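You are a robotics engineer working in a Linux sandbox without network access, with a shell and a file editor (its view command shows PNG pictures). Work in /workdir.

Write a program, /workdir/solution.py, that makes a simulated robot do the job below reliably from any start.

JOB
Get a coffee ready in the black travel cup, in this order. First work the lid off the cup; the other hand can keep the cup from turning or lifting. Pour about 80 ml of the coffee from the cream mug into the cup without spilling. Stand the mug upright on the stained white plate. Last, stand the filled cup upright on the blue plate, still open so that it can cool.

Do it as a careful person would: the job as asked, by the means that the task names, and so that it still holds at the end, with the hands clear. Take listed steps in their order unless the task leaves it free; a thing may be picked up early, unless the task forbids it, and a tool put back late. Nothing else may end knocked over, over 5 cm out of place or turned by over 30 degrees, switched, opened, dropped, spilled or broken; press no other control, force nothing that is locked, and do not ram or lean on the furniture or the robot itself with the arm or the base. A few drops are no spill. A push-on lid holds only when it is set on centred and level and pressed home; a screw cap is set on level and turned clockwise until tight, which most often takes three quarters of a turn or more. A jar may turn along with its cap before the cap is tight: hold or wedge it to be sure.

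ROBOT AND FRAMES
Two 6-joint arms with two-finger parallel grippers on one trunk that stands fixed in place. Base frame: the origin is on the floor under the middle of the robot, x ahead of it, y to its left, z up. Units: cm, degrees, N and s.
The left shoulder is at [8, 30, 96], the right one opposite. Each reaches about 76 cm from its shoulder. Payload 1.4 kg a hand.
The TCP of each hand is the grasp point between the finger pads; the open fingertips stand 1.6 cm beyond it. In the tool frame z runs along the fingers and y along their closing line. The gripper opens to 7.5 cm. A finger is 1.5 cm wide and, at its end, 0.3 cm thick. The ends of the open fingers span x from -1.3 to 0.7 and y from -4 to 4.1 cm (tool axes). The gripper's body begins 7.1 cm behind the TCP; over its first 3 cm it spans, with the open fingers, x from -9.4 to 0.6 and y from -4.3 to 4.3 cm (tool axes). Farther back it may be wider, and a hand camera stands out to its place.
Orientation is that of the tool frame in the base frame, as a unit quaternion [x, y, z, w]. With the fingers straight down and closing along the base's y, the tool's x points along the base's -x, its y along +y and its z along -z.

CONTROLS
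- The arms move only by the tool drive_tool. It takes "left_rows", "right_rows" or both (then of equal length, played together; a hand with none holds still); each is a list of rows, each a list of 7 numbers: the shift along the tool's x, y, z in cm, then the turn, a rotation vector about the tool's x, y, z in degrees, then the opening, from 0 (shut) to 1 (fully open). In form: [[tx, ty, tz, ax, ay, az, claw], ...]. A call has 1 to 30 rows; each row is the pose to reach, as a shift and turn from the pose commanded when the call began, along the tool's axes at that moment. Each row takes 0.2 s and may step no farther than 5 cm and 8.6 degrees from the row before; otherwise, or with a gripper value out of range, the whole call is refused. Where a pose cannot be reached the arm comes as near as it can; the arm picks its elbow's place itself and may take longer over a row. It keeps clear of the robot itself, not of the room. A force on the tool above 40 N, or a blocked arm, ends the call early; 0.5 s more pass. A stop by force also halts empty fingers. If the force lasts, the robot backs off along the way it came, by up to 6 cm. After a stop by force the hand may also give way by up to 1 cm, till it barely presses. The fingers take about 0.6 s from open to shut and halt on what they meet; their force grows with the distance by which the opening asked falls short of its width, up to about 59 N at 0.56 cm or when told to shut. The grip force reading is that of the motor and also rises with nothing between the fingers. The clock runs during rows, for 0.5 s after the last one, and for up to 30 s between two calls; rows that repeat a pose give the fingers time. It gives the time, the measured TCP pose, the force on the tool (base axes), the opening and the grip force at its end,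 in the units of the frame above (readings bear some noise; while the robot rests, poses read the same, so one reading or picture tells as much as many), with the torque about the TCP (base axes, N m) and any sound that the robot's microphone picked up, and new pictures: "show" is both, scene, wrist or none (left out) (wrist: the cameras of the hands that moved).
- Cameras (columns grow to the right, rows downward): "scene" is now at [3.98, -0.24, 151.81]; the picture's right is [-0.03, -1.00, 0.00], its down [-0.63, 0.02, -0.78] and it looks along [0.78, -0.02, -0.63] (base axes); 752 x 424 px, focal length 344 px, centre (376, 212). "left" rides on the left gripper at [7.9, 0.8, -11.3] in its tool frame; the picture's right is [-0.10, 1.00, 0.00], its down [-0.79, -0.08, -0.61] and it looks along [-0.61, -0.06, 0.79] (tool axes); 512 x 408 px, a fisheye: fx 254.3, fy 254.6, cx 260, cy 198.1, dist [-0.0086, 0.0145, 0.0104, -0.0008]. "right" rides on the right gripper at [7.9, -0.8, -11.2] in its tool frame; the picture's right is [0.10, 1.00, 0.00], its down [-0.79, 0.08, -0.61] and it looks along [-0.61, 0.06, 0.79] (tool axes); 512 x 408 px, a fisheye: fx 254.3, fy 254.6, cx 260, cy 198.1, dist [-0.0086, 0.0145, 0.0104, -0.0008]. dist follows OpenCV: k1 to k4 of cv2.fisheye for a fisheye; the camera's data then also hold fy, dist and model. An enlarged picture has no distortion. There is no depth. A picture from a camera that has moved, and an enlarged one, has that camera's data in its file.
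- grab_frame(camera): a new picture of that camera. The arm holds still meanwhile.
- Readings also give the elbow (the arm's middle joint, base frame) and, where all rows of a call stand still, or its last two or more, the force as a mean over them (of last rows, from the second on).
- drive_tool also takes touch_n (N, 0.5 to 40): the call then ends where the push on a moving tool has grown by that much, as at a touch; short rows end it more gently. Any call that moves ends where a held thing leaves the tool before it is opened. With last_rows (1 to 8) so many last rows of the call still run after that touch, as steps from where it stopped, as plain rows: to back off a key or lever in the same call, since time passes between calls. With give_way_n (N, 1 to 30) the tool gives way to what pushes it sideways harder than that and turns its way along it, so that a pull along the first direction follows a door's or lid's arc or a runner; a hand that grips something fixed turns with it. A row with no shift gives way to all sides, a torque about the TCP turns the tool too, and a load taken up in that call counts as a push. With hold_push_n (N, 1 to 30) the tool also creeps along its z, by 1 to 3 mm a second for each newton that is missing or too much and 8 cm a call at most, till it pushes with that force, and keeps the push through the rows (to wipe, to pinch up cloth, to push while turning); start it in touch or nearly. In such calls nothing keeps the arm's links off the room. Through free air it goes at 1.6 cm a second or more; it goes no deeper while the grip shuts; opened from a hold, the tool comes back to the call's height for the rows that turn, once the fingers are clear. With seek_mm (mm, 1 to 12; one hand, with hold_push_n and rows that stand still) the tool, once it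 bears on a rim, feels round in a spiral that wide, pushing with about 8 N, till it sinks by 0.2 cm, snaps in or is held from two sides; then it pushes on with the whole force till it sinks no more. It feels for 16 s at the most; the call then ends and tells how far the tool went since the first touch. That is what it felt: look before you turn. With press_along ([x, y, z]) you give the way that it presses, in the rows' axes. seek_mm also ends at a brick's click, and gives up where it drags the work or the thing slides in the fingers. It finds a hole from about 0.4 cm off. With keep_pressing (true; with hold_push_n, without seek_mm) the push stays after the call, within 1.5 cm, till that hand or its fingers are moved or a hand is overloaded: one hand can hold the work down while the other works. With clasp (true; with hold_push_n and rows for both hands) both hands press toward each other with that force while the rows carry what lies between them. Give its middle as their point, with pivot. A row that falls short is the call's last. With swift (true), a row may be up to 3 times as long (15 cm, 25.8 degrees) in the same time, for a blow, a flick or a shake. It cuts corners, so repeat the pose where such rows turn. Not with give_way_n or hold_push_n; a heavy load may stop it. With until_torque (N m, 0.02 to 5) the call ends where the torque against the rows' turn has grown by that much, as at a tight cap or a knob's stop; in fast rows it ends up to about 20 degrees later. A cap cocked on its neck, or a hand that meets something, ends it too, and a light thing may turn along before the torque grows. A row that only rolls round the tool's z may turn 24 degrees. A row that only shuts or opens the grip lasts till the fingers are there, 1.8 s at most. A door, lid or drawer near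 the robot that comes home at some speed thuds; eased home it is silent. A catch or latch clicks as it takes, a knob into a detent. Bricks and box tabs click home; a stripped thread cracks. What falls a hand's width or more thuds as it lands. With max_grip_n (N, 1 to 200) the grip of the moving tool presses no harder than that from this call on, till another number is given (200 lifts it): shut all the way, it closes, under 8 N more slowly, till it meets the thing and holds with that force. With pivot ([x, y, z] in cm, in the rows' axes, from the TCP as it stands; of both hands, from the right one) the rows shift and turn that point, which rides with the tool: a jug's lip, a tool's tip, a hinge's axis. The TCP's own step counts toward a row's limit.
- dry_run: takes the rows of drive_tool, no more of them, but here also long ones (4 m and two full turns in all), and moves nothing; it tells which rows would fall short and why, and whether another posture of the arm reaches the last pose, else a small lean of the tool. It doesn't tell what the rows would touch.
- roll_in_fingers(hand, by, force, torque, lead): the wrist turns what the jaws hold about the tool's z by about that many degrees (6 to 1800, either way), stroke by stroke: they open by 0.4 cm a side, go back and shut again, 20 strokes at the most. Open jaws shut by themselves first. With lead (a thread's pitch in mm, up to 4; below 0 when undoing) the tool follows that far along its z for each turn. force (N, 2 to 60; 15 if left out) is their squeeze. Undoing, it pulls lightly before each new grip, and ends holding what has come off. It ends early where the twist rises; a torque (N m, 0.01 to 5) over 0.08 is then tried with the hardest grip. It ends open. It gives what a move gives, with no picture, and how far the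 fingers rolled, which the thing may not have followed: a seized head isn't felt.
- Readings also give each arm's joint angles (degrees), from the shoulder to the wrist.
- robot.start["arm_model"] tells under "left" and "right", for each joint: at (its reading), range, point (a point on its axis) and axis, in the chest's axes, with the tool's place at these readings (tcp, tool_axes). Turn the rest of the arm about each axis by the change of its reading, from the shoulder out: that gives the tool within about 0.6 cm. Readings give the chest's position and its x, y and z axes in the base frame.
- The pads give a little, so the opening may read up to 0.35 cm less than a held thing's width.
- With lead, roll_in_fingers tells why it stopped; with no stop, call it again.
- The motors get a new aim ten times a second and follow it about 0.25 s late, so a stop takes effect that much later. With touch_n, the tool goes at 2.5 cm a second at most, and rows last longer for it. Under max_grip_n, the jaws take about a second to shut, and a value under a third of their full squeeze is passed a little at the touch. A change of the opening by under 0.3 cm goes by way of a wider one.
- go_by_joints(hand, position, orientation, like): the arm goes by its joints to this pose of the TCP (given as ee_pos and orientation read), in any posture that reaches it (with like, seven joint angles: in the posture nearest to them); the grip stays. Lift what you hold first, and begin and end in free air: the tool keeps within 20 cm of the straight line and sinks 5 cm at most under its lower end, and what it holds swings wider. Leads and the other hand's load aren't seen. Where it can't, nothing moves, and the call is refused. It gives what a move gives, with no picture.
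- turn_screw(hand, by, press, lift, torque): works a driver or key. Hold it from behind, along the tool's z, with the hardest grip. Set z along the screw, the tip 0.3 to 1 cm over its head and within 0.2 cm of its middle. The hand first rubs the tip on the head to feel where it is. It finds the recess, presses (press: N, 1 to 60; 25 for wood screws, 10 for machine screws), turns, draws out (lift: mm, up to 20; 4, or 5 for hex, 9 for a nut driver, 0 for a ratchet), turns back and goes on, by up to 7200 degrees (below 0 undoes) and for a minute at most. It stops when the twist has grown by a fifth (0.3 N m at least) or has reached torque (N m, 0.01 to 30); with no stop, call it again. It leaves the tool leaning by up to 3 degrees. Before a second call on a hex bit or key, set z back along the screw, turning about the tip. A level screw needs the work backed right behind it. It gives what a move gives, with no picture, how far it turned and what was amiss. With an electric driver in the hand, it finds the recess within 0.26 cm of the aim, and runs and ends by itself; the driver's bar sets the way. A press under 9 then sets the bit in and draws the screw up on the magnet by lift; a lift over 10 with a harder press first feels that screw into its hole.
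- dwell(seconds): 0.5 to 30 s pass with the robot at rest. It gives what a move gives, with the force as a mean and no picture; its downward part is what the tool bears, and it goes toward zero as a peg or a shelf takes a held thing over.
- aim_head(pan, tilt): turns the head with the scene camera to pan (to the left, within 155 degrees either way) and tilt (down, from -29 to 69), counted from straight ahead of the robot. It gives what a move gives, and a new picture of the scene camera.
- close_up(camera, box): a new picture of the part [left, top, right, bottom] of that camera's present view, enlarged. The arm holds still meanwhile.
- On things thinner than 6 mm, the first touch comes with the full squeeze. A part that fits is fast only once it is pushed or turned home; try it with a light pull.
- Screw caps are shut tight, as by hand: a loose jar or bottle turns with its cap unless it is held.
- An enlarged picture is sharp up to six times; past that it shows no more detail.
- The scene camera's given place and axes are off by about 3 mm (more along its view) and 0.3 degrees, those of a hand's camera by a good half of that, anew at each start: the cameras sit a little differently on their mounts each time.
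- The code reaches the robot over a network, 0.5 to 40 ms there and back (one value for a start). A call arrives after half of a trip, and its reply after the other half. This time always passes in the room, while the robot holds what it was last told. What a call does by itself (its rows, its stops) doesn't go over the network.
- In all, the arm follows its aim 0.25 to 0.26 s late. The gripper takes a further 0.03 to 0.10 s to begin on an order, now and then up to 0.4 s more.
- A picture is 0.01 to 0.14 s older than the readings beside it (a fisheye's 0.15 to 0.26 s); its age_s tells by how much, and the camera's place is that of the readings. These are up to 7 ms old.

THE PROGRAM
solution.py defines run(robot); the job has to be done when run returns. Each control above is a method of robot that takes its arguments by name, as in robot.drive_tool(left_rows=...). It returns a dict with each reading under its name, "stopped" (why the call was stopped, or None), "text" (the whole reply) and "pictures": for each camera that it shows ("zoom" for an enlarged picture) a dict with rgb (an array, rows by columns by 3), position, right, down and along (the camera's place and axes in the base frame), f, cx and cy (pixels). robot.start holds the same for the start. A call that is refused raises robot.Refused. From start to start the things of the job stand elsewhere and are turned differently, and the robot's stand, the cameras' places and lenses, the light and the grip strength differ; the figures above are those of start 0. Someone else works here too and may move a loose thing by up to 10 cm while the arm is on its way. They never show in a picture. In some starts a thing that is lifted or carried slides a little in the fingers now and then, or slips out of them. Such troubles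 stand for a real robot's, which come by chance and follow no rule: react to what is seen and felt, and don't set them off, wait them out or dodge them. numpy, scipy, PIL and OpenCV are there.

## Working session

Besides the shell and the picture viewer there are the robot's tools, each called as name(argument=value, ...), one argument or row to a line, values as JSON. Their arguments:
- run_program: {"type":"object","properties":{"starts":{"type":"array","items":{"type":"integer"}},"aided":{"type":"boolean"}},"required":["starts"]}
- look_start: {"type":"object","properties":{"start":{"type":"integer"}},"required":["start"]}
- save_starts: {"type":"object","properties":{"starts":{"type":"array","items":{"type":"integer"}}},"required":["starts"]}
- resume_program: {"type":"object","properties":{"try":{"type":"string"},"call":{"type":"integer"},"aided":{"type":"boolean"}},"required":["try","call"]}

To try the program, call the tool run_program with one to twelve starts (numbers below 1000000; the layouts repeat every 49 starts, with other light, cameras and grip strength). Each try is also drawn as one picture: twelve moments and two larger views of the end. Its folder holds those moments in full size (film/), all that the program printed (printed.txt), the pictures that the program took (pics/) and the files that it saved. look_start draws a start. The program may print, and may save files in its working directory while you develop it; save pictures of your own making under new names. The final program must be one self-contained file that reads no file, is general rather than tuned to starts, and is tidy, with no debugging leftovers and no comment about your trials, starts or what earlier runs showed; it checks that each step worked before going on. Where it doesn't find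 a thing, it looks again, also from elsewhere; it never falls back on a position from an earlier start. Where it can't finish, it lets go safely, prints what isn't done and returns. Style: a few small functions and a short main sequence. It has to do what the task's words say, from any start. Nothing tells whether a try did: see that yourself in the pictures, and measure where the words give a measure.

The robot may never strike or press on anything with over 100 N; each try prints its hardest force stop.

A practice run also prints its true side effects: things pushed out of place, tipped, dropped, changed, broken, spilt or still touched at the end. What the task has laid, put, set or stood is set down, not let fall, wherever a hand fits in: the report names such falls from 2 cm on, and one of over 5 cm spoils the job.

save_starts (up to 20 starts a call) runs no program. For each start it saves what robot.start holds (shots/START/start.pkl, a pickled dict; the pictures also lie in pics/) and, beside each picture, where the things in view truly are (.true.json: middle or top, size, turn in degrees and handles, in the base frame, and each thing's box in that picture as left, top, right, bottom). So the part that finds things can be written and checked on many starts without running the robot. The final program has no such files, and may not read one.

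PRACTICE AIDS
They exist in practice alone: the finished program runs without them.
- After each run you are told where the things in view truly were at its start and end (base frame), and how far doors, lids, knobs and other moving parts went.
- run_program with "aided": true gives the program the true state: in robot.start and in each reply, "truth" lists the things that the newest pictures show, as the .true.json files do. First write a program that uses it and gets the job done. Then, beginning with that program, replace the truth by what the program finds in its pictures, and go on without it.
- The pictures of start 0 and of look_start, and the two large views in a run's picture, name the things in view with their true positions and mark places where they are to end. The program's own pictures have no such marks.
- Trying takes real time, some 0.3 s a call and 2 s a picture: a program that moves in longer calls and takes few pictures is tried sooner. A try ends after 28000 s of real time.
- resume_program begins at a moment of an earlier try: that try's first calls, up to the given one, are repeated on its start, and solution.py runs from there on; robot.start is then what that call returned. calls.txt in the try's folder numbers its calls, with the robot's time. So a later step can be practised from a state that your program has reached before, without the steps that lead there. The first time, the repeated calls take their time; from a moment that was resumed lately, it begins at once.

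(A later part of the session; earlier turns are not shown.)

```bash
cd /workdir; cat src/3_arms.py; cat src/4_plans.py
```

```text
# ---------------------------------------------------------------- arms

AXES = np.eye(3)[[2, 1, 1, 1, 2, 0]]
LINKS = [shift(2), shift(z=26.4) @ spin(y=-103.76), shift(25.22) @ spin(y=13.76), shift(7.4), shift(),
         spin(y=90) @ shift(4.44, 0, 16.6)]
LOWEST, HIGHEST = np.array([(-120, 120), (-70, 110), (26, 172), (-87.5, 87.5), (-86, 86), (-117.5, 117.5)]).T
STIFFNESS = np.radians([8000, 8000, 8000, 1000, 1000, 1000])  # N cm a degree
PALM = np.array([(x, y, -8.6, 2.8) for x in (-2, -7) for y in (-2.3, 2.3)]
                + [(-4.4, 0, -13, 3.8), (-4.4, 0, -18, 4.5), (2.5, 0, -10, 1.6), (5.5, 0, -11, 1.6), (8.7, 0, -12.3, 2.1)])
HAND = np.vstack([PALM, [(x, sign * y, z, r) for sign in (-1, 1) for x, y, z, r in
                         [(-1.5, 4.2, -1.8, 1.4), (-1.4, 5.6, -5.8, 2), (-5.5, 5.6, -5.8, 2)]]])


def chain(side, q):
    """The frames of the six joints, and last that of the tool."""
    frames = [shift(6, 30 * side, 96)]
    for axis, angle, link in zip(AXES, q, LINKS):
        frames.append(frames[-1] @ spin(*axis * angle) @ link)
    return np.array(frames)


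def joints(side, poses):
    """The joint angles for one tool pose or an array of them."""
    x, y, z, _ = np.moveaxis(poses @ inv(LINKS[-1])[:, 3] - [6, 30 * side, 96, 0], -1, 0)
    pan, rows = np.arctan2(y, x), np.moveaxis(poses, (-2, -1), (0, 1))
    ahead, across = rows[0] * np.cos(pan) + rows[1] * np.sin(pan), rows[1] * np.cos(pan) - rows[0] * np.sin(pan)
    pitch = np.arctan2(-rows[2, 2], ahead[2])
    out, up = np.hypot(x, y) - 2 - 7.4 * np.cos(pitch), z + 7.4 * np.sin(pitch)
    bend = np.arccos(np.clip((out ** 2 + up ** 2 - 26.4 ** 2 - 25.22 ** 2) / (2 * 26.4 * 25.22), -1, 0.975))
    lean = np.arctan2(out, up) - np.arctan2(25.22 * np.sin(bend), 26.4 + 25.22 * np.cos(bend))
    q = pan, lean, bend, pitch - lean - bend, np.arcsin(np.clip(across[2], -1, 1)), np.arctan2(*across[:2])
    return np.degrees(np.stack(q, -1)) + [0, 0, 13.76, 76.24, 0, 0]


def balls_at(pose, balls):
    return np.c_[apply(pose, balls[:, :3]), balls[:, 3]]


def raised(side, q):
    """The posture with shoulder and elbow lifted until the hand passes over all that stands on the worktop."""
    for angle in np.arange(0, 40, 0.5):
        high = np.clip(q - angle * np.array([0, 1, np.interp(q[2], (90, 140), (0, 1)), 0, 0, 0]), LOWEST, HIGHEST)
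        if (balls_at(chain(side, high)[-1], HAND) @ [0, 0, 1, -1]).min() > COUNTER + 16:
            break
    return high


class Arm:
    """goal: where the tool is meant to be. aim: what the soft joints are told in order to get it there."""

    def __init__(self, rig, name, side):
        self.rig, self.name, self.side = rig, name, side
        self.goal = self.aim = self.pose
        self.claw, self.trim = 1.0, np.zeros(6)
        self.weight, self.weight_at = 0.0, np.zeros(3)
        self.move = self.grasp = self.load = self.way_out = None
        self.camera_shifts = []

    @property
    def pose(self):
        turn = Rotation.from_quat(self.rig.now[self.name + '_orientation']).as_rotvec(degrees=True)
        return shift(*self.rig.now[self.name + '_ee_pos']) @ spin(*turn)

    @property
    def width(self):
        return self.rig.now[self.name + '_gripper_width']

    def body(self):
        """Balls that fill the arm, the hand and the fingers."""
        fingers = [(-0.2 - 0.4 * back, sign * (self.width / 2 + 0.2 + 0.24 * back), 1.4 - back, 0.45 + 0.25 * back)
                   for back in np.arange(0, 7.5, 0.6) for sign in (-1, 1)]
        bends = chain(self.side, joints(self.side, self.pose))[1:5, :3, 3]
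        links = np.linspace(bends[:-1], bends[1:], 6, endpoint=False).reshape(-1, 3)
        return np.vstack([balls_at(self.pose, np.vstack([PALM, fingers])), np.c_[links, np.full(len(links), 5)]])

    def aim_for(self, goal, weight):
        q = joints(self.side, goal)
        frames = chain(self.side, q)[:6]
        axes = np.einsum('kij,kj->ki', frames[:, :3, :3], AXES)
        sag = weight * np.cross(axes, apply(goal, self.weight_at) - frames[:, :3, 3])[:, 2] / STIFFNESS
        return chain(self.side, np.clip(q + sag + self.trim, LOWEST, HIGHEST))[-1]

    def rows(self, aims):
        moves, self.aim = inv(self.aim) @ np.array(aims), aims[-1]
        return {self.name + '_rows': [np.r_[move[:3, 3], turn_of(move), self.claw].tolist() for move in moves]}

    def follow(self, goals, weight=None):
        """Pass through the goals, one a row, while the weight that the arm allows for changes to the given one."""
        weights = np.linspace(self.weight, self.weight if weight is None else weight, len(goals) + 1)
        aims = [self.aim]
        for self.goal, self.weight in zip(goals, weights[1:]):
            aims += line(aims[-1], self.aim_for(self.goal, self.weight), 4.8, 8.4)
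        for k in range(1, len(aims), 24):
            self.rig.drive(**self.rows(aims[k:k + 24]))

    def glide(self, goal, step=1.2, weight=None):
        self.follow(line(self.goal, goal, step, 4 * step, 1 if weight is None else 5), weight)

    def settle(self, tolerance=0.12):
        """Work against the joints' friction until the tool reads its goal."""
        for _ in range(4):
            if np.abs((inv(self.goal) @ self.pose)[:3, 3] / [2, 1, 2]).max() < tolerance:
                return
            self.trim += np.clip(joints(self.side, self.goal) - joints(self.side, self.pose), -1.5, 1.5)
            self.follow([self.goal])

    def relax(self):
        """Stop pushing: take the place where the tool is as its goal."""
        self.trim = np.zeros(6)
        self.glide(self.pose)

    def swing(self, *postures):
        self.trim, path = np.zeros(6), [joints(self.side, self.goal)]
        for q in postures:
            count = 2 + int(np.abs(q - path[-1]) @ [1.3, 1.3, 1, 0.8, 0.8, 0.8] / 5.5)
            path += list(np.linspace(path[-1], q, count)[1:])
        self.follow([chain(self.side, q)[-1] for q in path[1:]])

    def fly(self, q):
        """Take the empty hand up and across until it hovers over this posture."""
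        self.swing(*[raised(self.side, p) for p in np.linspace(joints(self.side, self.goal), q, 7)])

    def park(self):
        q = np.array([45 * self.side, -12, 92, 75, 0, 0])
        if np.abs(joints(self.side, self.goal) - q).max() > 5:
            self.fly(q)

    def grip(self, claw, force=200):
        self.claw = claw
        self.rig.drive(**self.rows([self.aim] * 3), max_grip_n=force)


# ---------------------------------------------------------------- plans

LEFT, RIGHT = 1, -1
AROUND = range(-180, 180, 10)


def approaches(place, start, headings, dips, pad=shift()):
    """Ways to a grasp in the thing's frame, each as three tool poses: standing off, half way in, gripping.

    place: where the pads grip, and start: where they come from, both as (ahead, left, up) of the heading.
    """
    return np.array([[spin(z=heading) @ shift(*place + np.multiply(start, t)) @ spin(y=90 + dip) @ pad
                      for t in (1, 0.5, 0)] for dip in dips for heading in headings])


# claw: the opening on the way in. force: of the grip, in N. widths: what the grip reads when it is right.
Hold = namedtuple('Hold', 'side claw force widths ways')
BY_WAIST = Hold(RIGHT, 1, 45, (5.2, 6.5), np.vstack([
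    approaches((-0.2, 0, z), (-7, 0, 1.7), range(68, 118, 2), [dip], spin(z=180))
    for z, dip in ((4.7, 42), (5.1, 38), (4.4, 46))]))
BY_LID = Hold(LEFT, 1, 45, (6.6, 7.3),
              approaches((-0.4, 0, 9.8), (-6.5, 0, 0), range(-110, -25, 5), (25, 30, 20, 35, 15)))
BY_TOP = Hold(RIGHT, 1, 40, (5.9, 7.3),
              approaches((0, 0, 9.8), (-6.5, 0, 1), AROUND, (40, 35, 45, 30, 25, 20), shift(1.8, 0, 0.8)))
BY_HANDLE = Hold(LEFT, 0.7, 200, (0.9, 2.1), np.vstack([
    approaches((-6.8, 0, z), (-6, 0, 1.5), [180], [dip])
    for z, dip in ((5.3, 35), (5.3, 40), (5.3, 45), (5.6, 31), (6.2, 27), (6.8, 23))]))
BY_RIM = Hold(LEFT, 0.45, 45, (0.25, 1.6), np.vstack([
    approaches((0.3, y, 9.4 - 0.02 * dip), (-2, 0, 6), AROUND, [dip])
    for dip in (50, 45, 55, 40, 35, 30, 25) for y in (-3.55, 3.55)]))
BY_RIM = BY_RIM._replace(ways=BY_RIM.ways[BY_RIM.ways[:, 2, 0, 3] < 2])
POUR_YAWS = (115, 120, 110, 125, 105, 130, 135, 100, 140)

# way: the approach in the room. start: the thing's pose once the fingers have shut. end: where it is to go.
Move = namedtuple('Move', 'name hold way start end')


def tipped(cup, yaw, tilt):
    """The mug's pose on its way from upright beside the cup to pouring over its middle."""
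    tilts = (0, 35, 45, 55, 68, 80, 95)
    short = np.interp(tilt, tilts, (8.5, 6, 1.9, 1.1, 1.1, 1.1, 0.9))
    above = np.interp(tilt, tilts, (3.5, 3.8, 3.6, 3.0, 2.4, 1.9, 1.7))
    lip = shift(*cup[:3, 3]) @ spin(z=yaw) @ shift(0, -short, 10 + above)
    return lip @ spin(x=-tilt) @ shift(*-MUG_LIP)


def turned(poses, yaws):
    return (np.reshape(poses, (-1, 1, 4, 4)) @ [spin(z=yaw) for yaw in yaws]).reshape(-1, 4, 4)


def less(scores, cost):
    return scores / (1 + cost)


class Room:
    """The worktop's front edge and the poses of the things on it."""

    def __init__(self, edge, poses):
        self.edge, self.poses = edge, poses

    def without(self, *names):
        return Room(self.edge, {name: pose for name, pose in self.poses.items() if name not in names})

    def having(self, **poses):
        return Room(self.edge, {**self.poses, **poses})

    def resting(self, name, pose):
        """The pose of a thing that stands upright at this place, on the worktop or on a plate."""
        plates = [plate for other, plate in self.without(name).poses.items() if 'plate' in other]
        return standing(*pose[:2, 3], yaw_of(pose), PLATE_WELL * any(apart(pose, plate) < 8 for plate in plates))

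    def gap(self, poses, balls, worktop=True):
        """How far the balls stay from everything, for each of the poses that they ride on."""
        x, y, z = np.moveaxis(np.float32(poses[..., :3, :3] @ balls[:, :3].T + poses[..., :3, 3:]), -2, 0)
        gap = np.hypot(np.maximum(self.edge + FREE_DEPTH + 6 - x, 0), np.maximum(z - COUNTER - 8, 0))
        if worktop:
            gap = np.minimum(gap, 0.4 + np.hypot(np.maximum(self.edge - 1 - x, 0), np.maximum(z - COUNTER, 0)))
        for name, pose in self.poses.items():
            for out, radius, height in THINGS[name].posts:
                px, py, top = apply(pose, [out, 0, height])
                beside = np.hypot(x - px, y - py) - radius
                gap = np.minimum(gap, np.hypot(np.maximum(beside, 0), np.maximum(z - top, 0)))
        return (gap - balls[:, 3]).min(-1)

    def ease(self, side, ways):
        """1 for a way of tool poses with plenty of reach and room, falling to 0 and below for one without."""
        q = joints(side, ways)
        slack, bend = np.minimum(q - LOWEST, HIGHEST - q).min(-1), (q[..., 2] - 30) / 28
        return np.min([(slack - 2) / 12, bend * abs(bend), (self.gap(ways, HAND) - 1.2) / 1.8], (0, -1), initial=1)

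    def spots(self, name, ys, yaws=(0,)):
        """Free places for a thing on the front part of the worktop."""
        xs = self.edge + np.arange(THINGS[name].posts[0][1] + 1.7, FREE_DEPTH - 5, 2)
        spots = turned([standing(x, y) for x in xs for y in ys], yaws)
        return spots[self.without(name).gap(spots, THINGS[name].balls, False) > 2]

    def route(self, side, name, grasp, start, end):
        """Poses of a held thing from start to end: straight, else round what is in the way, else over it."""
        room, middle = self.without(name), line(start, end, np.inf, np.inf, 2)[0]
        detours = sorted(product(range(-18, 19, 6), range(-18, 19, 6), (0, 5, 10)), key=lambda d: norm(d) + 4 * d[2])
        for x, y, z in detours:
            path = [start]
            for corner in (shift(z=z) @ start, shift(x, y, z) @ middle, shift(z=z) @ end, end):
                path += line(path[-1], corner, 2, 5, 0)
            path = np.array(path)
            gaps = room.gap(path, THINGS[name].balls, False)
            limit = min(0, room.ease(side, path[[0, -1]] @ grasp) - 0.1)
            if room.ease(side, path @ grasp) > limit and gaps.min() > min(1.5, gaps[0] - 0.2, gaps[-1] - 0.2):
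                return path
        return None

    def grasps(self, name, hold):
        """The workable grasps of a thing with their ease. A handle that is gripped askew swings into line."""
        pose, found, lifted = self.poses[name], [], np.hstack([hold.ways, HOVER @ hold.ways[:, 2:]])
        for skew in (0, -8, 8, -16, 16, -24, 24) if hold is BY_HANDLE else (0,):
            start = pose @ shift(6.8) @ spin(z=skew) @ shift(-6.8)
            ease = less(self.without(name).ease(hold.side, start @ lifted), abs(skew) / 12)
            if not skew or self.without(name).gap(start, THINGS[name].balls, False) > 1:
                found += [(e, Move(name, hold, start @ way, start, None)) for e, way in zip(ease, hold.ways) if e > 0]
        return found

    def best_end(self, grasps, ends, worth=1.0):
        """The best move from one of the grasps to one of the end poses, or None."""
        options = []
        for ease, move in grasps if len(ends) else []:
            out, _, grasp = inv(move.start) @ move.way
            turn = np.arccos(np.clip(ends[:, :3, 0] @ move.start[:3, 0], -1, 1))
            scores = self.without(move.name).ease(move.hold.side, ends[:, None] @ [out, HOVER @ grasp, grasp])
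            scores = less(np.minimum(scores, ease) * worth, turn / 15)
            options.append((scores.max(), move._replace(end=ends[scores.argmax()]), grasp))
        for score, move, grasp in sorted(options, key=lambda option: -option[0])[:8]:
            start, end = HOVER @ move.start, HOVER @ move.end
            if score > 0 and self.route(move.hold.side, move.name, grasp, start, end) is not None:
                return move
        return None

    def transfer(self, name, holds, ends, worth=1.0):
        return self.best_end([grasp for hold in holds for grasp in self.grasps(name, hold)], ends, worth)


def opening_ease(room, cups):
    """For each place of the cup, the ease of each pair of a hold on its waist and a grasp of its lid."""
    hold, pull = (room.without('cup').ease(by.side, cups[:, None, None] @ by.ways) for by in (BY_WAIST, BY_LID))
    between = np.degrees(np.arccos(np.clip(-BY_WAIST.ways[:, 0, :3, 1] @ BY_LID.ways[:, 0, :3, 1].T, -1, 1)))
    return np.minimum(np.minimum(hold[:, :, None], pull[:, None]), (between - 141) / 16)


def pouring_ease(room, cups, grasp=BY_HANDLE.ways[0, 2]):
    """For each place of the cup, the ease of pouring into it from each side."""
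    ways = np.array([[tipped(shift(), yaw, tilt) @ grasp for tilt in (0, 35, 55, 75, 92)] for yaw in POUR_YAWS])
    return room.without('mug', 'cup').ease(LEFT, cups[:, None, None] @ ways)


def working_ease(room, cups, shut):
    """How well each place of the cup serves for what is still to be done with it."""
    ease = pouring_ease(room, cups).max(1)
    return np.minimum(ease, opening_ease(room, cups).max((1, 2))) if shut else ease


def stations(room, shut):
    """Places to work on the cup, with their worth: its own if that will do."""
    cup = room.poses['cup']
    if working_ease(room, cup[None], shut)[0] > 0.2:
        return cup[None], np.ones(1)
    spots = room.spots('cup', np.arange(-24, 12, 1.5))
    worth = less(working_ease(room, spots, shut), norm(spots[:, :2, 3] - cup[:2, 3], axis=1) / 200)
    return spots[worth > 0.3], worth[worth > 0.3]


def mug_move(room, shut):
    """A move that leaves the mug out of the way, with its handle toward the left hand."""
    cups, worth = stations(room.without('mug'), shut)
    if not len(cups):
        return None
    cup = cups[worth.argmax()]
    later, spots = room.having(cup=cup), room.spots('mug', range(-4, 36, 3), range(110, 200, 15))
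    worth = np.minimum(later.without('mug').ease(LEFT, spots[:, None] @ BY_HANDLE.ways[0]),
                       (later.without('mug').gap(spots, THINGS['mug'].balls, False) - 2) / 2)
    spots, worth = spots[worth > 0], worth[worth > 0]
    if shut:
        worth = worth * [opening_ease(later.having(mug=spot), cup[None]).max() for spot in spots]
    worth = less(worth, norm(spots[:, :2, 3] - room.poses['mug'][:2, 3], axis=1) / 150)
    return room.transfer('mug', [BY_HANDLE, BY_RIM], spots[worth > 0], worth[worth > 0])


def preparation(room, shut):
    """The move that has to come before the cup can be opened and filled, or None if all stands well."""
    cups, worth = stations(room, shut)
    handy = max((ease for ease, _ in room.grasps('mug', BY_HANDLE)), default=0)
    settled = len(cups) and apart(cups[0], room.poses['cup']) == 0
    move = mug_move(room, shut) if handy < 0.4 or not len(cups) else None
    if not move and not settled:
        move = room.transfer('cup', [BY_TOP], turned(cups, range(-40, 41, 20)), np.repeat(worth, 5))
    if not move and not (settled and handy):
        move = mug_move(room, shut)
        if not move:
            raise Setback('the cup or the mug is out of reach')
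    return move


def lid_place(room, grasp):
    """A pose in which the lid can be laid on the worktop. It may lean, so that the hand's camera stays clear."""
    heading = yaw_of(grasp @ spin(y=-90))
    spots = room.spots('lid', range(-24, 42, 2), range(-70, 31, 20))
    leans = np.array([0, 8, 16, 24])
    ends = spots[:, None] @ [shift(z=3.55 * np.sin(np.radians(a))) @ spin(y=a) @ spin(z=-heading) for a in leans]
    ease = room.ease(LEFT, np.stack([ends, HOVER @ ends, shift(-5, 0, 4) @ ends], 2) @ grasp)
    handle = apply(room.poses['mug'], [21, 0, 0])
    space = np.minimum(room.gap(spots, THINGS['lid'].balls, False), norm(spots[:, :3, 3] - handle, axis=1) - 6)
    space = np.minimum(space, 2 * (spots[:, 0, 3] - room.edge - 3))
    far = norm(spots[:, :2, 3] - room.poses['cup'][:2, 3], axis=1)
    scores = less(np.maximum(ease, 0) * np.clip(space / 6, 0, 1)[:, None], leans / 60 + far[:, None] / 150)
    if not scores.size or scores.max() <= 0:
        raise Setback('there is no free place for the lid')
    return ends[np.unravel_index(scores.argmax(), scores.shape)]
```

```bash
cd /workdir; cat src/6_rig.py; cat src/7_steps.py
```

```text
# ---------------------------------------------------------------- the robot

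class Rig:
    """The robot with its latest readings and what it knows of the room."""

    def __init__(self, robot):
        self.robot, self.now = robot, dict(robot.start)
        self.arms = {LEFT: Arm(self, 'left', LEFT), RIGHT: Arm(self, 'right', RIGHT)}
        self.room, self.wide = Room(None, {}), None
        self.shapes = {name: thing.shapes[0] for name, thing in THINGS.items()}
        self.volumes = []

    @property
    def shut(self):
        return self.shapes['cup'] is SHUT_CUP

    @property
    def poured(self):
        return self.volumes[0] - self.volumes[-1] if self.volumes else 0.0

    def call(self, control, **arguments):
        try:
            reply = getattr(self.robot, control)(**arguments)
        except self.robot.Refused as refusal:
            raise Setback(refusal) from refusal
        self.now.update(reply)
        return reply

    def drive(self, **arguments):
        reply = self.call('drive_tool', **arguments)
        if reply['stopped']:
            for arm in self.arms.values():
                if arm.name + '_rows' in arguments:
                    arm.goal, arm.trim = arm.pose, np.zeros(6)
                    arm.aim = arm.aim_for(arm.goal, arm.weight)
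            raise Setback(reply['stopped'])
        return reply

    def zoom(self, point, half):
        """An enlarged picture of the scene that reaches this far above and below the point."""
        size = np.array(self.wide['rgb'].shape[1::-1])
        reach = size / size[1] * half * self.wide['f'] / ((point - self.wide['position']) @ self.wide['along'])
        middle = np.clip(project(self.wide, point), reach, size - reach)
        box = np.r_[middle - reach, middle + reach].round().astype(int).tolist()
        return self.call('close_up', camera='scene', box=box)['pictures']['zoom']

    def covers(self, name):
        """Balls that fill whatever may hide this thing."""
        things = [balls_at(pose, THINGS[other].balls) for other, pose in self.room.without(name, 'lid').poses.items()]
        return np.vstack([arm.body() for arm in self.arms.values()] + things)

    def match(self, name, guess):
        """Look closely whether the thing stands about here, and if so note its place."""
        _, radius, height = THINGS[name].posts[0]
        guess, balls = self.room.resting(name, guess), self.covers(name)
        pic = self.zoom(apply(guess, [0, 0, height / 2]), max(9, radius + 2))
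        fits = [(*refine(pic, shape, slide(pic, shape, guess, balls, 21), balls, guess, (1, 1, 0.5, 0.3)), shape)
                for shape in THINGS[name].shapes]
        pose, share, shape = max(fits, key=lambda fit: fit[1])
        if share > 0.55:
            self.room.poses[name] = self.room.resting(name, with_handle(pic, pose) if name == 'mug' else pose)
            self.shapes[name] = shape
        return share > 0.55

    def find(self, name):
        if name in self.room.poses and self.match(name, self.room.poses[name]):
            return True
        places = scan(self.wide, self.shapes[name], self.room.edge, self.covers(name))
        return any(self.match(name, place) for place in places)

    def survey(self):
        """Take the arms out of the view and find everything, turning the head if need be."""
        for arm in self.arms.values():
            arm.park()
        missing = [name for name in THINGS if name != 'lid']
        for pan, tilt in (0, 46), (22, 44), (-22, 44), (0, 58):
            self.wide = self.call('aim_head', pan=pan, tilt=tilt)['pictures']['scene']
            self.room.edge = self.room.edge or worktop_edge(self.wide)
            missing = [name for name in missing if not self.find(name)]
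            if not missing:
                return self.shut or self.find('lid')
        raise Setback(f'the {missing[0]} is not in sight')

    def confirm(self, *names):
        """Make sure that these things, as far as they can be seen, still stand where they stood."""
        for name in names:
            shape, known, balls = self.shapes[name], self.room.poses[name], self.covers(name)
            points = outline(self.wide, shape, known)[0]
            if hidden(self.wide, points, balls).mean() < 0.5:
                pic = self.zoom(points.mean(0), max(9, THINGS[name].posts[0][1] + 2))
                pose, share = refine(pic, shape, slide(pic, shape, known, balls, 9), balls, known, (1, 1, 0.5, 0.3))
                if share < 0.4 or apart(pose, known) > 1.2:
                    raise Setback(f'the {name} is no longer where it was')

    def sight(self, arm, name, expected, span):
        """The thing's pose by the hand's camera, and so with the same error as the arm's readings."""
        pic = self.call('grab_frame', camera=arm.name)['pictures'][arm.name]
        offset = camera_shift(pic, arm.pose, arm.width) if arm.claw else None
        arm.camera_shifts += [] if offset is None else [offset]
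        pic['position'] = pic['position'] + arm.pose[:3, 1] * np.median(arm.camera_shifts or [0])
        shape, balls = self.shapes[name], self.covers(name)
        rough = slide(pic, shape, expected, balls, span, 1 + np.array([0, -span, span]) / 450)
        pose, share = refine(pic, shape, rough, balls, expected, (2, 2, 2, 5))
        if share < 0.4:
            raise Setback(f'the {name} is not where the hand expects it')
        return pose


# ---------------------------------------------------------------- handling

def take(rig, move):
    """Close in on a thing under the hand's own camera, and grip it."""
    arm, known = rig.arms[move.hold.side], rig.room.poses[move.name]
    out, half, home = inv(known) @ move.way
    arm.claw = move.hold.claw
    arm.fly(joints(arm.side, move.way[0]))
    rig.confirm('cup', 'mug')
    arm.swing(joints(arm.side, move.way[0]))
    seen = known
    for stage, span in (half, 45), (home, 12):
        seen = rig.sight(arm, move.name, seen, span)
        arm.way_out = seen @ out
        arm.glide(seen @ stage, 0.8)
        arm.settle()
    arm.grip(0, move.hold.force)
    arm.move, arm.load = move, inv(move.way[2]) @ move.start
    stray = (seen - known)[:2, 3]
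    arm.grasp = inv(shift(*stray - np.clip(stray, -1.5, 1.5)) @ move.start) @ arm.goal
    arm.weight_at = apply(arm.load, [0, 0, 4])
    if not holding(arm):
        raise Setback(f'the fingers have missed the {move.name}')


def holding(arm):
    return arm.move is not None and arm.move.hold.widths[0] < arm.width < arm.move.hold.widths[1]


def lift(rig, arm):
    arm.glide(HOVER @ arm.goal, 0.7, THINGS[arm.move.name].weight)
    rig.room = rig.room.without(arm.move.name)


def carry(rig, arm, end):
    path = rig.room.route(arm.side, arm.move.name, inv(arm.load), arm.goal @ inv(arm.grasp), end)
    if path is None:
        raise Setback(f'there is no free way for the {arm.move.name}')
    arm.follow(path @ arm.grasp)


def release(arm):
    """Open the fingers and draw them back the way they came."""
    if arm.move:
        move, arm.move = arm.move, None
        arm.glide(arm.goal, weight=0)
        arm.relax()
        arm.way_out = arm.goal @ inv(move.way[2]) @ move.way[0]
        arm.grip(move.hold.claw)
    if arm.way_out is not None:
        way_out, arm.way_out = arm.way_out, None
        arm.glide(way_out)


def put(rig, arm, end):
    """Lower what the hand holds till it bears on its support, and let go."""
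    arm.glide(end @ arm.grasp, 0.6)
    arm.glide(shift(z=-1) @ end @ arm.grasp, 0.3, 0)
    rig.room.poses[arm.move.name] = rig.room.resting(arm.move.name, end)
    release(arm)


def perform(rig, move):
    arm = rig.arms[move.hold.side]
    take(rig, move)
    lift(rig, arm)
    carry(rig, arm, HOVER @ move.end)
    put(rig, arm, move.end)


def let_go(rig):
    """Set down whatever is still held, where it came from, and clear the hands."""
    for arm in rig.arms.values():
        if holding(arm) and arm.move.name not in rig.room.poses:
            here = arm.goal @ inv(arm.grasp)
            arm.glide(HOVER @ arm.move.start @ arm.grasp)
            put(rig, arm, arm.move.start)
        release(arm)


# ---------------------------------------------------------------- the job

def prepare(rig):
    """Move the cup and the mug, if need be, to where the hands can work on them."""
    for _ in range(5):
        move = preparation(rig.room, rig.shut)
        if not move:
            return
        perform(rig, move)
        rig.survey()
    raise Setback('the cup and the mug do not come to stand within reach')


def pull_apart(rig):
    """Raise the lid and push the cup down, a little at a time, till they have parted."""
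    left, right = rig.arms.values()
    gap, rest, popped = (left.pose - right.pose)[2, 3], right.goal, False
    for _ in range(12):
        rows = {}
        for arm, rise in (left, 2 if popped else 0.8), (right, 0 if popped else -0.8):
            goals = line(arm.goal, shift(z=rise) @ arm.goal, 1, 1, 4)
            rows.update(arm.rows([arm.aim_for(goal, 0) for goal in goals]))
            arm.goal = goals[-1]
        popped |= 'pop' in rig.drive(**rows)['text']
        if (left.pose - right.pose)[2, 3] - gap > 2.5:
            right.glide(rest)
            return
    raise Setback('the lid does not come off')


def open_cup(rig):
    prepare(rig)
    left, right = rig.arms.values()
    cup = rig.room.poses['cup']
    ease = opening_ease(rig.room, cup[None])[0]
    waist, top = np.unravel_index(ease.argmax(), ease.shape)
    place = lid_place(rig.room, inv(LID_SEAT) @ BY_LID.ways[top, 2])
    take(rig, Move('cup', BY_WAIST, cup @ BY_WAIST.ways[waist], cup, None))
    take(rig, Move('cup', BY_LID, cup @ BY_LID.ways[top], cup, None))
    pull_apart(rig)
    left.follow([HOVER @ cup @ way @ left.load @ left.grasp for way in BY_LID.ways[top, ::-1]])
    left.move = left.move._replace(name='lid', start=place)
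    left.load, left.grasp = left.load @ LID_SEAT, inv(LID_SEAT) @ left.grasp
    release(right)
    right.park()
    carry(rig, left, HOVER @ place)
    put(rig, left, place)


def aim_lip(rig, arm, yaw, tilt, rise=0.0):
    """Tip the mug beside the cup, not so far that it runs, and see where it is and what it holds.

    Returns how far its lip is off the aim, and the millilitres.
    """
    cup = rig.room.poses['cup']
    for angle in (tilt - 6, tilt):
        target = shift(z=rise) @ tipped(cup, yaw, angle)
        arm.glide(target @ arm.grasp, 0.9)
    pic = rig.zoom((apply(target, [0, 0, MUG_TOP]) + apply(cup, [0, 0, 5])) / 2, 10)
    mug, volume = gauge(pic, target)
    arm.grasp = inv(mug) @ arm.goal
    balls = np.vstack([rig.covers('cup'), balls_at(mug, THINGS['mug'].balls)])
    seen, share = refine(pic, OPEN_CUP, slide(pic, OPEN_CUP, cup, balls, 15), balls, cup, (1, 1, 0.5, 0.3))
    if share < 0.5:
        raise Setback('the cup is no longer where it was')
    rig.room.poses['cup'] = shift(*seen[:3, 3])
    aim = tipped(rig.room.poses['cup'], yaw, tilt)
    return norm(apply(mug, MUG_LIP) - apply(aim, MUG_LIP)), volume


def pour(rig):
    prepare(rig)
    arm, cup = rig.arms[LEFT], rig.room.poses['cup']
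    take(rig, max(rig.room.grasps('mug', BY_HANDLE), key=lambda grasp: grasp[0])[1])
    lift(rig, arm)
    yaw = POUR_YAWS[pouring_ease(rig.room, cup[None], inv(arm.load))[0].argmax()]
    carry(rig, arm, tipped(cup, yaw, 0) @ shift(z=1))
    rig.confirm('cup')
    aim_lip(rig, arm, yaw, 38, 1.5)
    for _ in range(4):
        miss, volume = aim_lip(rig, arm, yaw, 52)
        if miss < 0.5:
            break
    rig.volumes.append(volume)
    cup = rig.room.poses['cup']
    arm.follow([tipped(cup, yaw, tilt) @ arm.grasp for tilt in stroke(52, volume, PORTION - rig.poured)], arm.weight - 0.8)
    rig.volumes.append(aim_lip(rig, arm, yaw, 58)[1])
    for tilt in (45, 35, 0):
        arm.glide(shift(z=1) @ tipped(cup, yaw, tilt) @ arm.grasp)
    ends = turned(shift(z=PLATE_WELL) @ rig.room.poses['white plate'], AROUND)
    move = rig.room.without('white plate').best_end([(1, arm.move)], ends)
    carry(rig, arm, HOVER @ move.end)
    rig.confirm('white plate')
    put(rig, arm, move.end)


def serve(rig, name, plate, holds):
    ends = turned(shift(z=PLATE_WELL) @ rig.room.poses[plate], AROUND)
    move = rig.room.without(plate).transfer(name, holds, ends)
    if not move:
        raise Setback(f'the {name} or the {plate} is out of reach')
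    perform(rig, move)


def run(robot):
    rig = Rig(robot)
    for arm in rig.arms.values():
        arm.glide(shift(z=max(0, COUNTER + 10 - arm.goal[2, 3])) @ arm.goal, 2.5)
    rig.survey()
    open_cup(rig)
    rig.survey()
    if rig.shut:
        raise Setback('shut')
    pour(rig)
    rig.survey()
    serve(rig, 'cup', 'blue plate', [BY_TOP])
    rig.survey()
    print('poured', rig.volumes)
```

```bash
cd /workdir; cat dev/hooks.py; cat dev/build.sh; cat dev/p2.py; cat dev/env.py; cat dev/layouts.py | head -40
```

```text
# ================================================================ logging for practice only
import pickle, time, traceback
np.set_printoptions(precision=2, suppress=True, linewidth=200)
_LOG, _REC, _N = open('log.txt', 'w'), [], [0]
_RIG = []
def _log(*a):
    print(f'[{_N[0]}]', *a, file=_LOG, flush=True)
def _truth():
    out = {}
    for t in _RIG[0].now.get('truth') or []:
        c = t['centre']
        if t['name'] == 'mug': out['mug'] = (np.array(c) - apply(spin(z=t['yaw']), [1.8, 0, 4.73]), t['yaw'], t['tilt'], t['foot_top_z'][0])
        if t['name'] == 'travel cup': out['cup'] = (np.array(c) - [0, 0, 5], 0, t['tilt'], t['foot_top_z'][0])
        if t['name'] == 'travel cup lid': out['lid'] = (np.array(c) - [0, 0, 0.7], 0, t['tilt'], t['foot_top_z'][0])
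        if t['name'] == 'side plate': out['white plate' if c[1] > 0 else 'blue plate'] = (np.array(c) - [0, 0, 1], 0, t['tilt'], t['foot_top_z'][0])
    return out
def _tr(name):
    t = _truth().get(name)
    return '' if t is None else f'true {t[0].round(1)} yaw {t[1]} tilt {t[2]} foot {t[3] - COUNTER:.1f}'
def _hd(P): return f"h{yaw_of(P @ spin(y=-90)):.0f}/d{tilt_of(P) - 90:.0f}"
def _xy(P): return 'None' if P is None else f"({P[0, 3]:.1f},{P[1, 3]:.1f},{P[2, 3] - COUNTER:.1f};{yaw_of(P):.0f})"
def _wrap(owner, name, after=None, before=None):
    d = globals()
    if owner is None and name not in d or owner is not None and not hasattr(owner, name): return
    f = d[name] if owner is None else getattr(owner, name)
    def g(*a, **k):
        if before: before(*a, **k)
        try:
            r = f(*a, **k)
        except Setback as s:
            if not hasattr(s, 'told'): s.told = 1; _log('SETBACK in', name, s, 'shares', _SH[-2:])
            raise
        if after: after(r, *a, **k)
        return r
    d.__setitem__(name, g) if owner is None else setattr(owner, name, g)
_SH = []
def _call(r, rig, control, **k):
    _RIG[:] = [rig]; _N[0] += 1
    for cam, p in (r.get('pictures') or {}).items(): p['file'] = f'{_N[0]:03d}_{cam}'
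    note = [l for l in r['text'].split('\n') if not l.startswith(('t:', 'left_', 'right_', 'chest', 'head', 'taken')) and 'joints allow' not in l and 'pics/' not in l]
    if control == 'drive_tool' and note: _log('note', note)
    _REC.append(dict(kind='call', n=_N[0], control=control, t=rig.now['t'], real=time.time() - _T0[0], clock=time.time(), truth=r.get('truth'), now={k: v for k, v in rig.now.items() if k.startswith(('left_', 'right_'))},
                     arms={a.name: dict(goal=a.goal, aim=a.aim, pose=a.pose, trim=a.trim.copy(), weight=a.weight, grasp=a.grasp, load=a.load) for a in rig.arms.values()}, room=dict(rig.room.poses), edge=rig.room.edge,
                     pics={c: _meta(p) for c, p in (r.get('pictures') or {}).items()}))
def _meta(p): return {k: v for k, v in p.items() if k not in ('rgb', 'colours')}
def _refine(r, pic, shape, pose, balls, expected, spread):
    _SH.append(round(float(r[1]), 2))
    _REC.append(dict(kind='refine', n=_N[0], pic=_meta(pic), shape=next(k for k, v in globals().items() if v is shape), pose=pose, balls=balls, expected=expected, spread=spread, result=r))
def _match(r, rig, name, guess, *a):
    t = _truth().get(name); P = rig.room.poses.get(name)
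    _log(' match', name, _xy(P) if r else 'NO ' + _xy(guess), _SH[-len(THINGS[name].shapes):], '' if t is None or not r else f"err {(P[:3, 3] - t[0]).round(1)} {wrap(yaw_of(P) - t[1]) * (name == 'mug'):.0f} tilt {t[2]}")
def _sight(r, rig, arm, name, expected, *a):
    if r is None: return _log(' sight', arm.name, name, 'NONE', _SH[-1])
    c = [0, 0, 5]; R = arm.pose[:3, :3]
    _log(' sight', arm.name, name, _SH[-1], 'd', apply(r, c) - apply(expected, c), 'turn', turn_of(r @ inv(expected)).round(1), 'cam', np.round(arm.camera_shifts[-1:], 2), _tr(name))
def _peek(arm, tag):
    if arm.move and 'truth' in arm.rig.robot.start and PEEK:
        arm.rig.call('grab_frame', camera=arm.name)
    if arm.move: _log(tag, arm.name, arm.move.name, 'w', arm.width, 'goal', _xy(arm.goal @ inv(arm.grasp)), 'read', _xy(arm.pose @ inv(arm.grasp)), _tr(arm.move.name) if PEEK else '')
_T0 = [0]; _wrap(Rig, 'call', _call, lambda *a, **k: _T0.__setitem__(0, time.time())); _wrap(None, 'refine', _refine); _wrap(Rig, 'match', _match); _wrap(Rig, 'sight', _sight)
_wrap(Rig, 'confirm', lambda r, rig, *n: _log(' confirm', n, _SH[-2:]))
_wrap(Rig, 'survey', None, lambda rig: _log('SURVEY t', rig.now['t']))
_wrap(None, 'take', lambda r, rig, m: _log('taken w', rig.arms[m.hold.side].width, 'off', (inv(rig.arms[m.hold.side].goal) @ rig.arms[m.hold.side].pose)[:3, 3], 'trim', rig.arms[m.hold.side].trim),
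      lambda rig, m: _log('TAKE', m.name, next(k for k, v in globals().items() if v is m.hold), _hd(m.way[2]), _xy(m.start), '>', _xy(m.end), 'q', joints(m.hold.side, m.way[2]).round()))
_wrap(None, 'lift', lambda r, rig, arm: _peek(arm, 'lifted'))
_wrap(None, 'carry', lambda r, rig, arm, end: _peek(arm, 'carried'))
_wrap(None, 'release', None, lambda arm: _peek(arm, 'release'))
_wrap(None, 'pull_apart', lambda r, rig: [_peek(a, 'parted') for a in rig.arms.values()])
_wrap(None, 'gauge', lambda r, pic, e: (_REC.append(dict(kind='gauge', n=_N[0], pic=_meta(pic), expected=e, result=r)), _log(' gauge ml', round(r[1], 1), 'tilt', round(tilt_of(e)), round(tilt_of(r[0]), 1), 'lip d', apply(r[0], MUG_LIP) - apply(e, MUG_LIP), 'turn', turn_of(inv(e) @ r[0]).round(1), 'true tilt', (_truth().get('mug') or [0] * 3)[2])))
_wrap(None, 'aim_lip', lambda r, rig, *a: _log(' aimed', np.round(r, 2), 'cup', _xy(rig.room.poses['cup']), _SH[-1], _tr('cup')))
_wrap(None, 'stroke', lambda r, *a: _log('stroke', np.round(a, 1), 'peak', r.max()))
PEEK = True
_run = run
def run(robot):
    t0 = time.time()
    import signal, threading, os
    def late(*a): raise TimeoutError('watchdog')
    try:
        signal.signal(signal.SIGALRM, late); signal.alarm(1300)
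    except ValueError:
        _log('no alarm')
    dog = threading.Timer(1400, lambda: os._exit(1)); dog.daemon = True; dog.start()
    try:
        _run(robot)
    except Exception:
        print(traceback.format_exc()[-120:]); _log(traceback.format_exc())
    dog.cancel(); signal.alarm(0)
    _log('END real', round(time.time() - t0), 'sim', _RIG[0].now['t'])
    pickle.dump(_REC, open('rec.pkl', 'wb'))
#!/bin/bash
cd /workdir
cat src/[1-9]*.py > solution.py
[ "$1" = final ] || cat dev/hooks.py >> solution.py
[ "$1" = nopeek ] && echo "PEEK = False" >> solution.py
python -m py_compile solution.py && wc -l solution.py
exec(open('/workdir/dev/env.py').read())
sys.path.insert(0,'/workdir/dev'); from layouts import layout
def room_of(i):
    l=layout(i)
    return Room(l['edge'],{'cup':standing(*l['cup']),'mug':standing(*l['mug']),'white plate':standing(*l['white']),'blue plate':standing(*l['blue'])})
def hd(P): return f"h{yaw_of(P@spin(y=-90)):.0f}/d{tilt_of(P)-90:.0f}"
def xy(P): return f"({P[0,3]:.0f},{P[1,3]:.0f},{yaw_of(P):.0f})"
def sim(R):
    out=[]
    try:
        for shut in (True,False):
            for k in range(5):
                m=preparation(R,shut)
                if not m: break
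                out.append(f"{m.name}{'R' if m.hold is BY_RIM else ''}{xy(m.start)}>{xy(m.end)}{hd(m.way[2])}"); R=R.having(**{m.name:m.end})
            else: raise Setback('loop')
            if shut:
                e=opening_ease(R,R.poses['cup'][None])[0]; a,b=np.unravel_index(e.argmax(),e.shape)
                g=shift(z=-8.9)@BY_LID.ways[b,2]; L=lid_place(R,g)
                out.append(f"open{e.max():.1f} {hd(BY_WAIST.ways[a,2])} {hd(g)} lid{xy(L@g)}t{tilt_of(L):.0f}"); R=R.having(lid=L)
        e,m=max(R.grasps('mug',BY_HANDLE),key=lambda g:g[0]); out.append(f'handle{e:.1f}')
        for n,p,h in (('mug','white plate',BY_HANDLE),('cup','blue plate',BY_TOP)):
            m=R.without(p).transfer(n,[h],turned(shift(z=PLATE_WELL)@R.poses[p],AROUND))
            if not m: raise Setback('plate '+n)
            R=R.having(**{n:m.end}); out.append(hd(m.end@inv(m.start)@m.way[2]))
    except Setback as s: return False,out+['FAIL '+str(s)]
    return True,out
if len(sys.argv)==1:
    for i in range(20):
        t=time.time(); ok,out=sim(room_of(i)); print(i,*out,round(time.time()-t,1))
else:
    rng=np.random.default_rng(int(sys.argv[1])); N=int(sys.argv[2]); bad=0
    for k in range(N):
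        while True:
            R=room_of(k%20); n=rng.choice(list(R.poses)); a=rng.uniform(0,6.3); d=rng.uniform(0,float(sys.argv[3]))
            R.poses[n]=shift(d*np.cos(a),d*np.sin(a))@R.poses[n]
            if R.poses['mug'][0,3]<68: R.poses['mug']=R.poses['mug']@spin(z=rng.uniform(0,360))
            if R.poses[n][0,3]>R.edge+THINGS[n].posts[0][1] and R.poses[n][0,3]<76 and all(apart(R.poses[n],p)>THINGS[n].posts[0][1]+THINGS[o].posts[0][1]+4 for o,p in R.poses.items() if o!=n): break
        ok,out=sim(R); bad+=not ok
        if not ok: print(k%20,R.edge,*[o[0]+xy(p) for o,p in R.poses.items()],*out)
    print('bad',bad,'of',N)
import glob,sys,time,os
for f in sorted(glob.glob('/workdir/src/[1-9]*.py'))+['/workdir/dev/draw.py']: exec(compile(open(f).read(),f,'exec'))
def true_poses(T):
    out={}
    for t in T:
        c=t['centre']
        if t['name']=='mug': out['mug']=shift(*c)@spin(z=t['yaw'])@spin(x=-t['tilt'])@shift(-1.8,0,-4.73)
        if t['name']=='travel cup': out['cup']=shift(c[0],c[1],c[2]-5)
        if t['name']=='travel cup lid': out['lid']=shift(c[0],c[1],c[2]-0.7)
        if t['name']=='side plate': out['white plate' if c[1]>0 else 'blue plate']=standing(*c[:2])
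    return out
def surveys(): return [(f.split('/')[-2],pickle.load(open(f,'rb'))) for f in sorted(glob.glob('/workdir/runs/*/survey.pkl'))]
import json,pickle,numpy as np
def layout(i):
    th=[]
    for c in ('scene','left','right'):
        th+=json.load(open(f'/workdir/shots/{i}/pics/000_{c}.true.json'))['things']
    g=lambda n,f=lambda t:True:next((t for t in th if t['name']==n and f(t)),None)
    m=g('mug'); y=np.radians(m['yaw'])
    w=g('side plate',lambda t:t['centre'][1]>0); b=g('side plate',lambda t:t['centre'][1]<0)
    d=g('utensil drawer') or g('coffee drawer')
    return dict(edge=d['handles'][0][0]+2,cup=g('travel cup')['centre'][:2],mug=[round(m['centre'][0]-1.8*np.cos(y),1),round(m['centre'][1]-1.8*np.sin(y),1),m['yaw']],white=w and w['centre'][:2],blue=b and b['centre'][:2],dy=d['centre'][1]+(0 if d['name'][0]=='u' else 65),others={t['name']:t['centre'] for t in th if t['name'] not in('mug','travel cup','side plate','travel cup lid','utensil drawer','coffee drawer')})
if __name__=='__main__':
    for i in range(20):
        s=pickle.load(open(f'/workdir/shots/{i}/start.pkl','rb'))
        print(i,str(layout(i)).replace('np.float64',''),s['left_ee_pos'],s['right_ee_pos'])
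```

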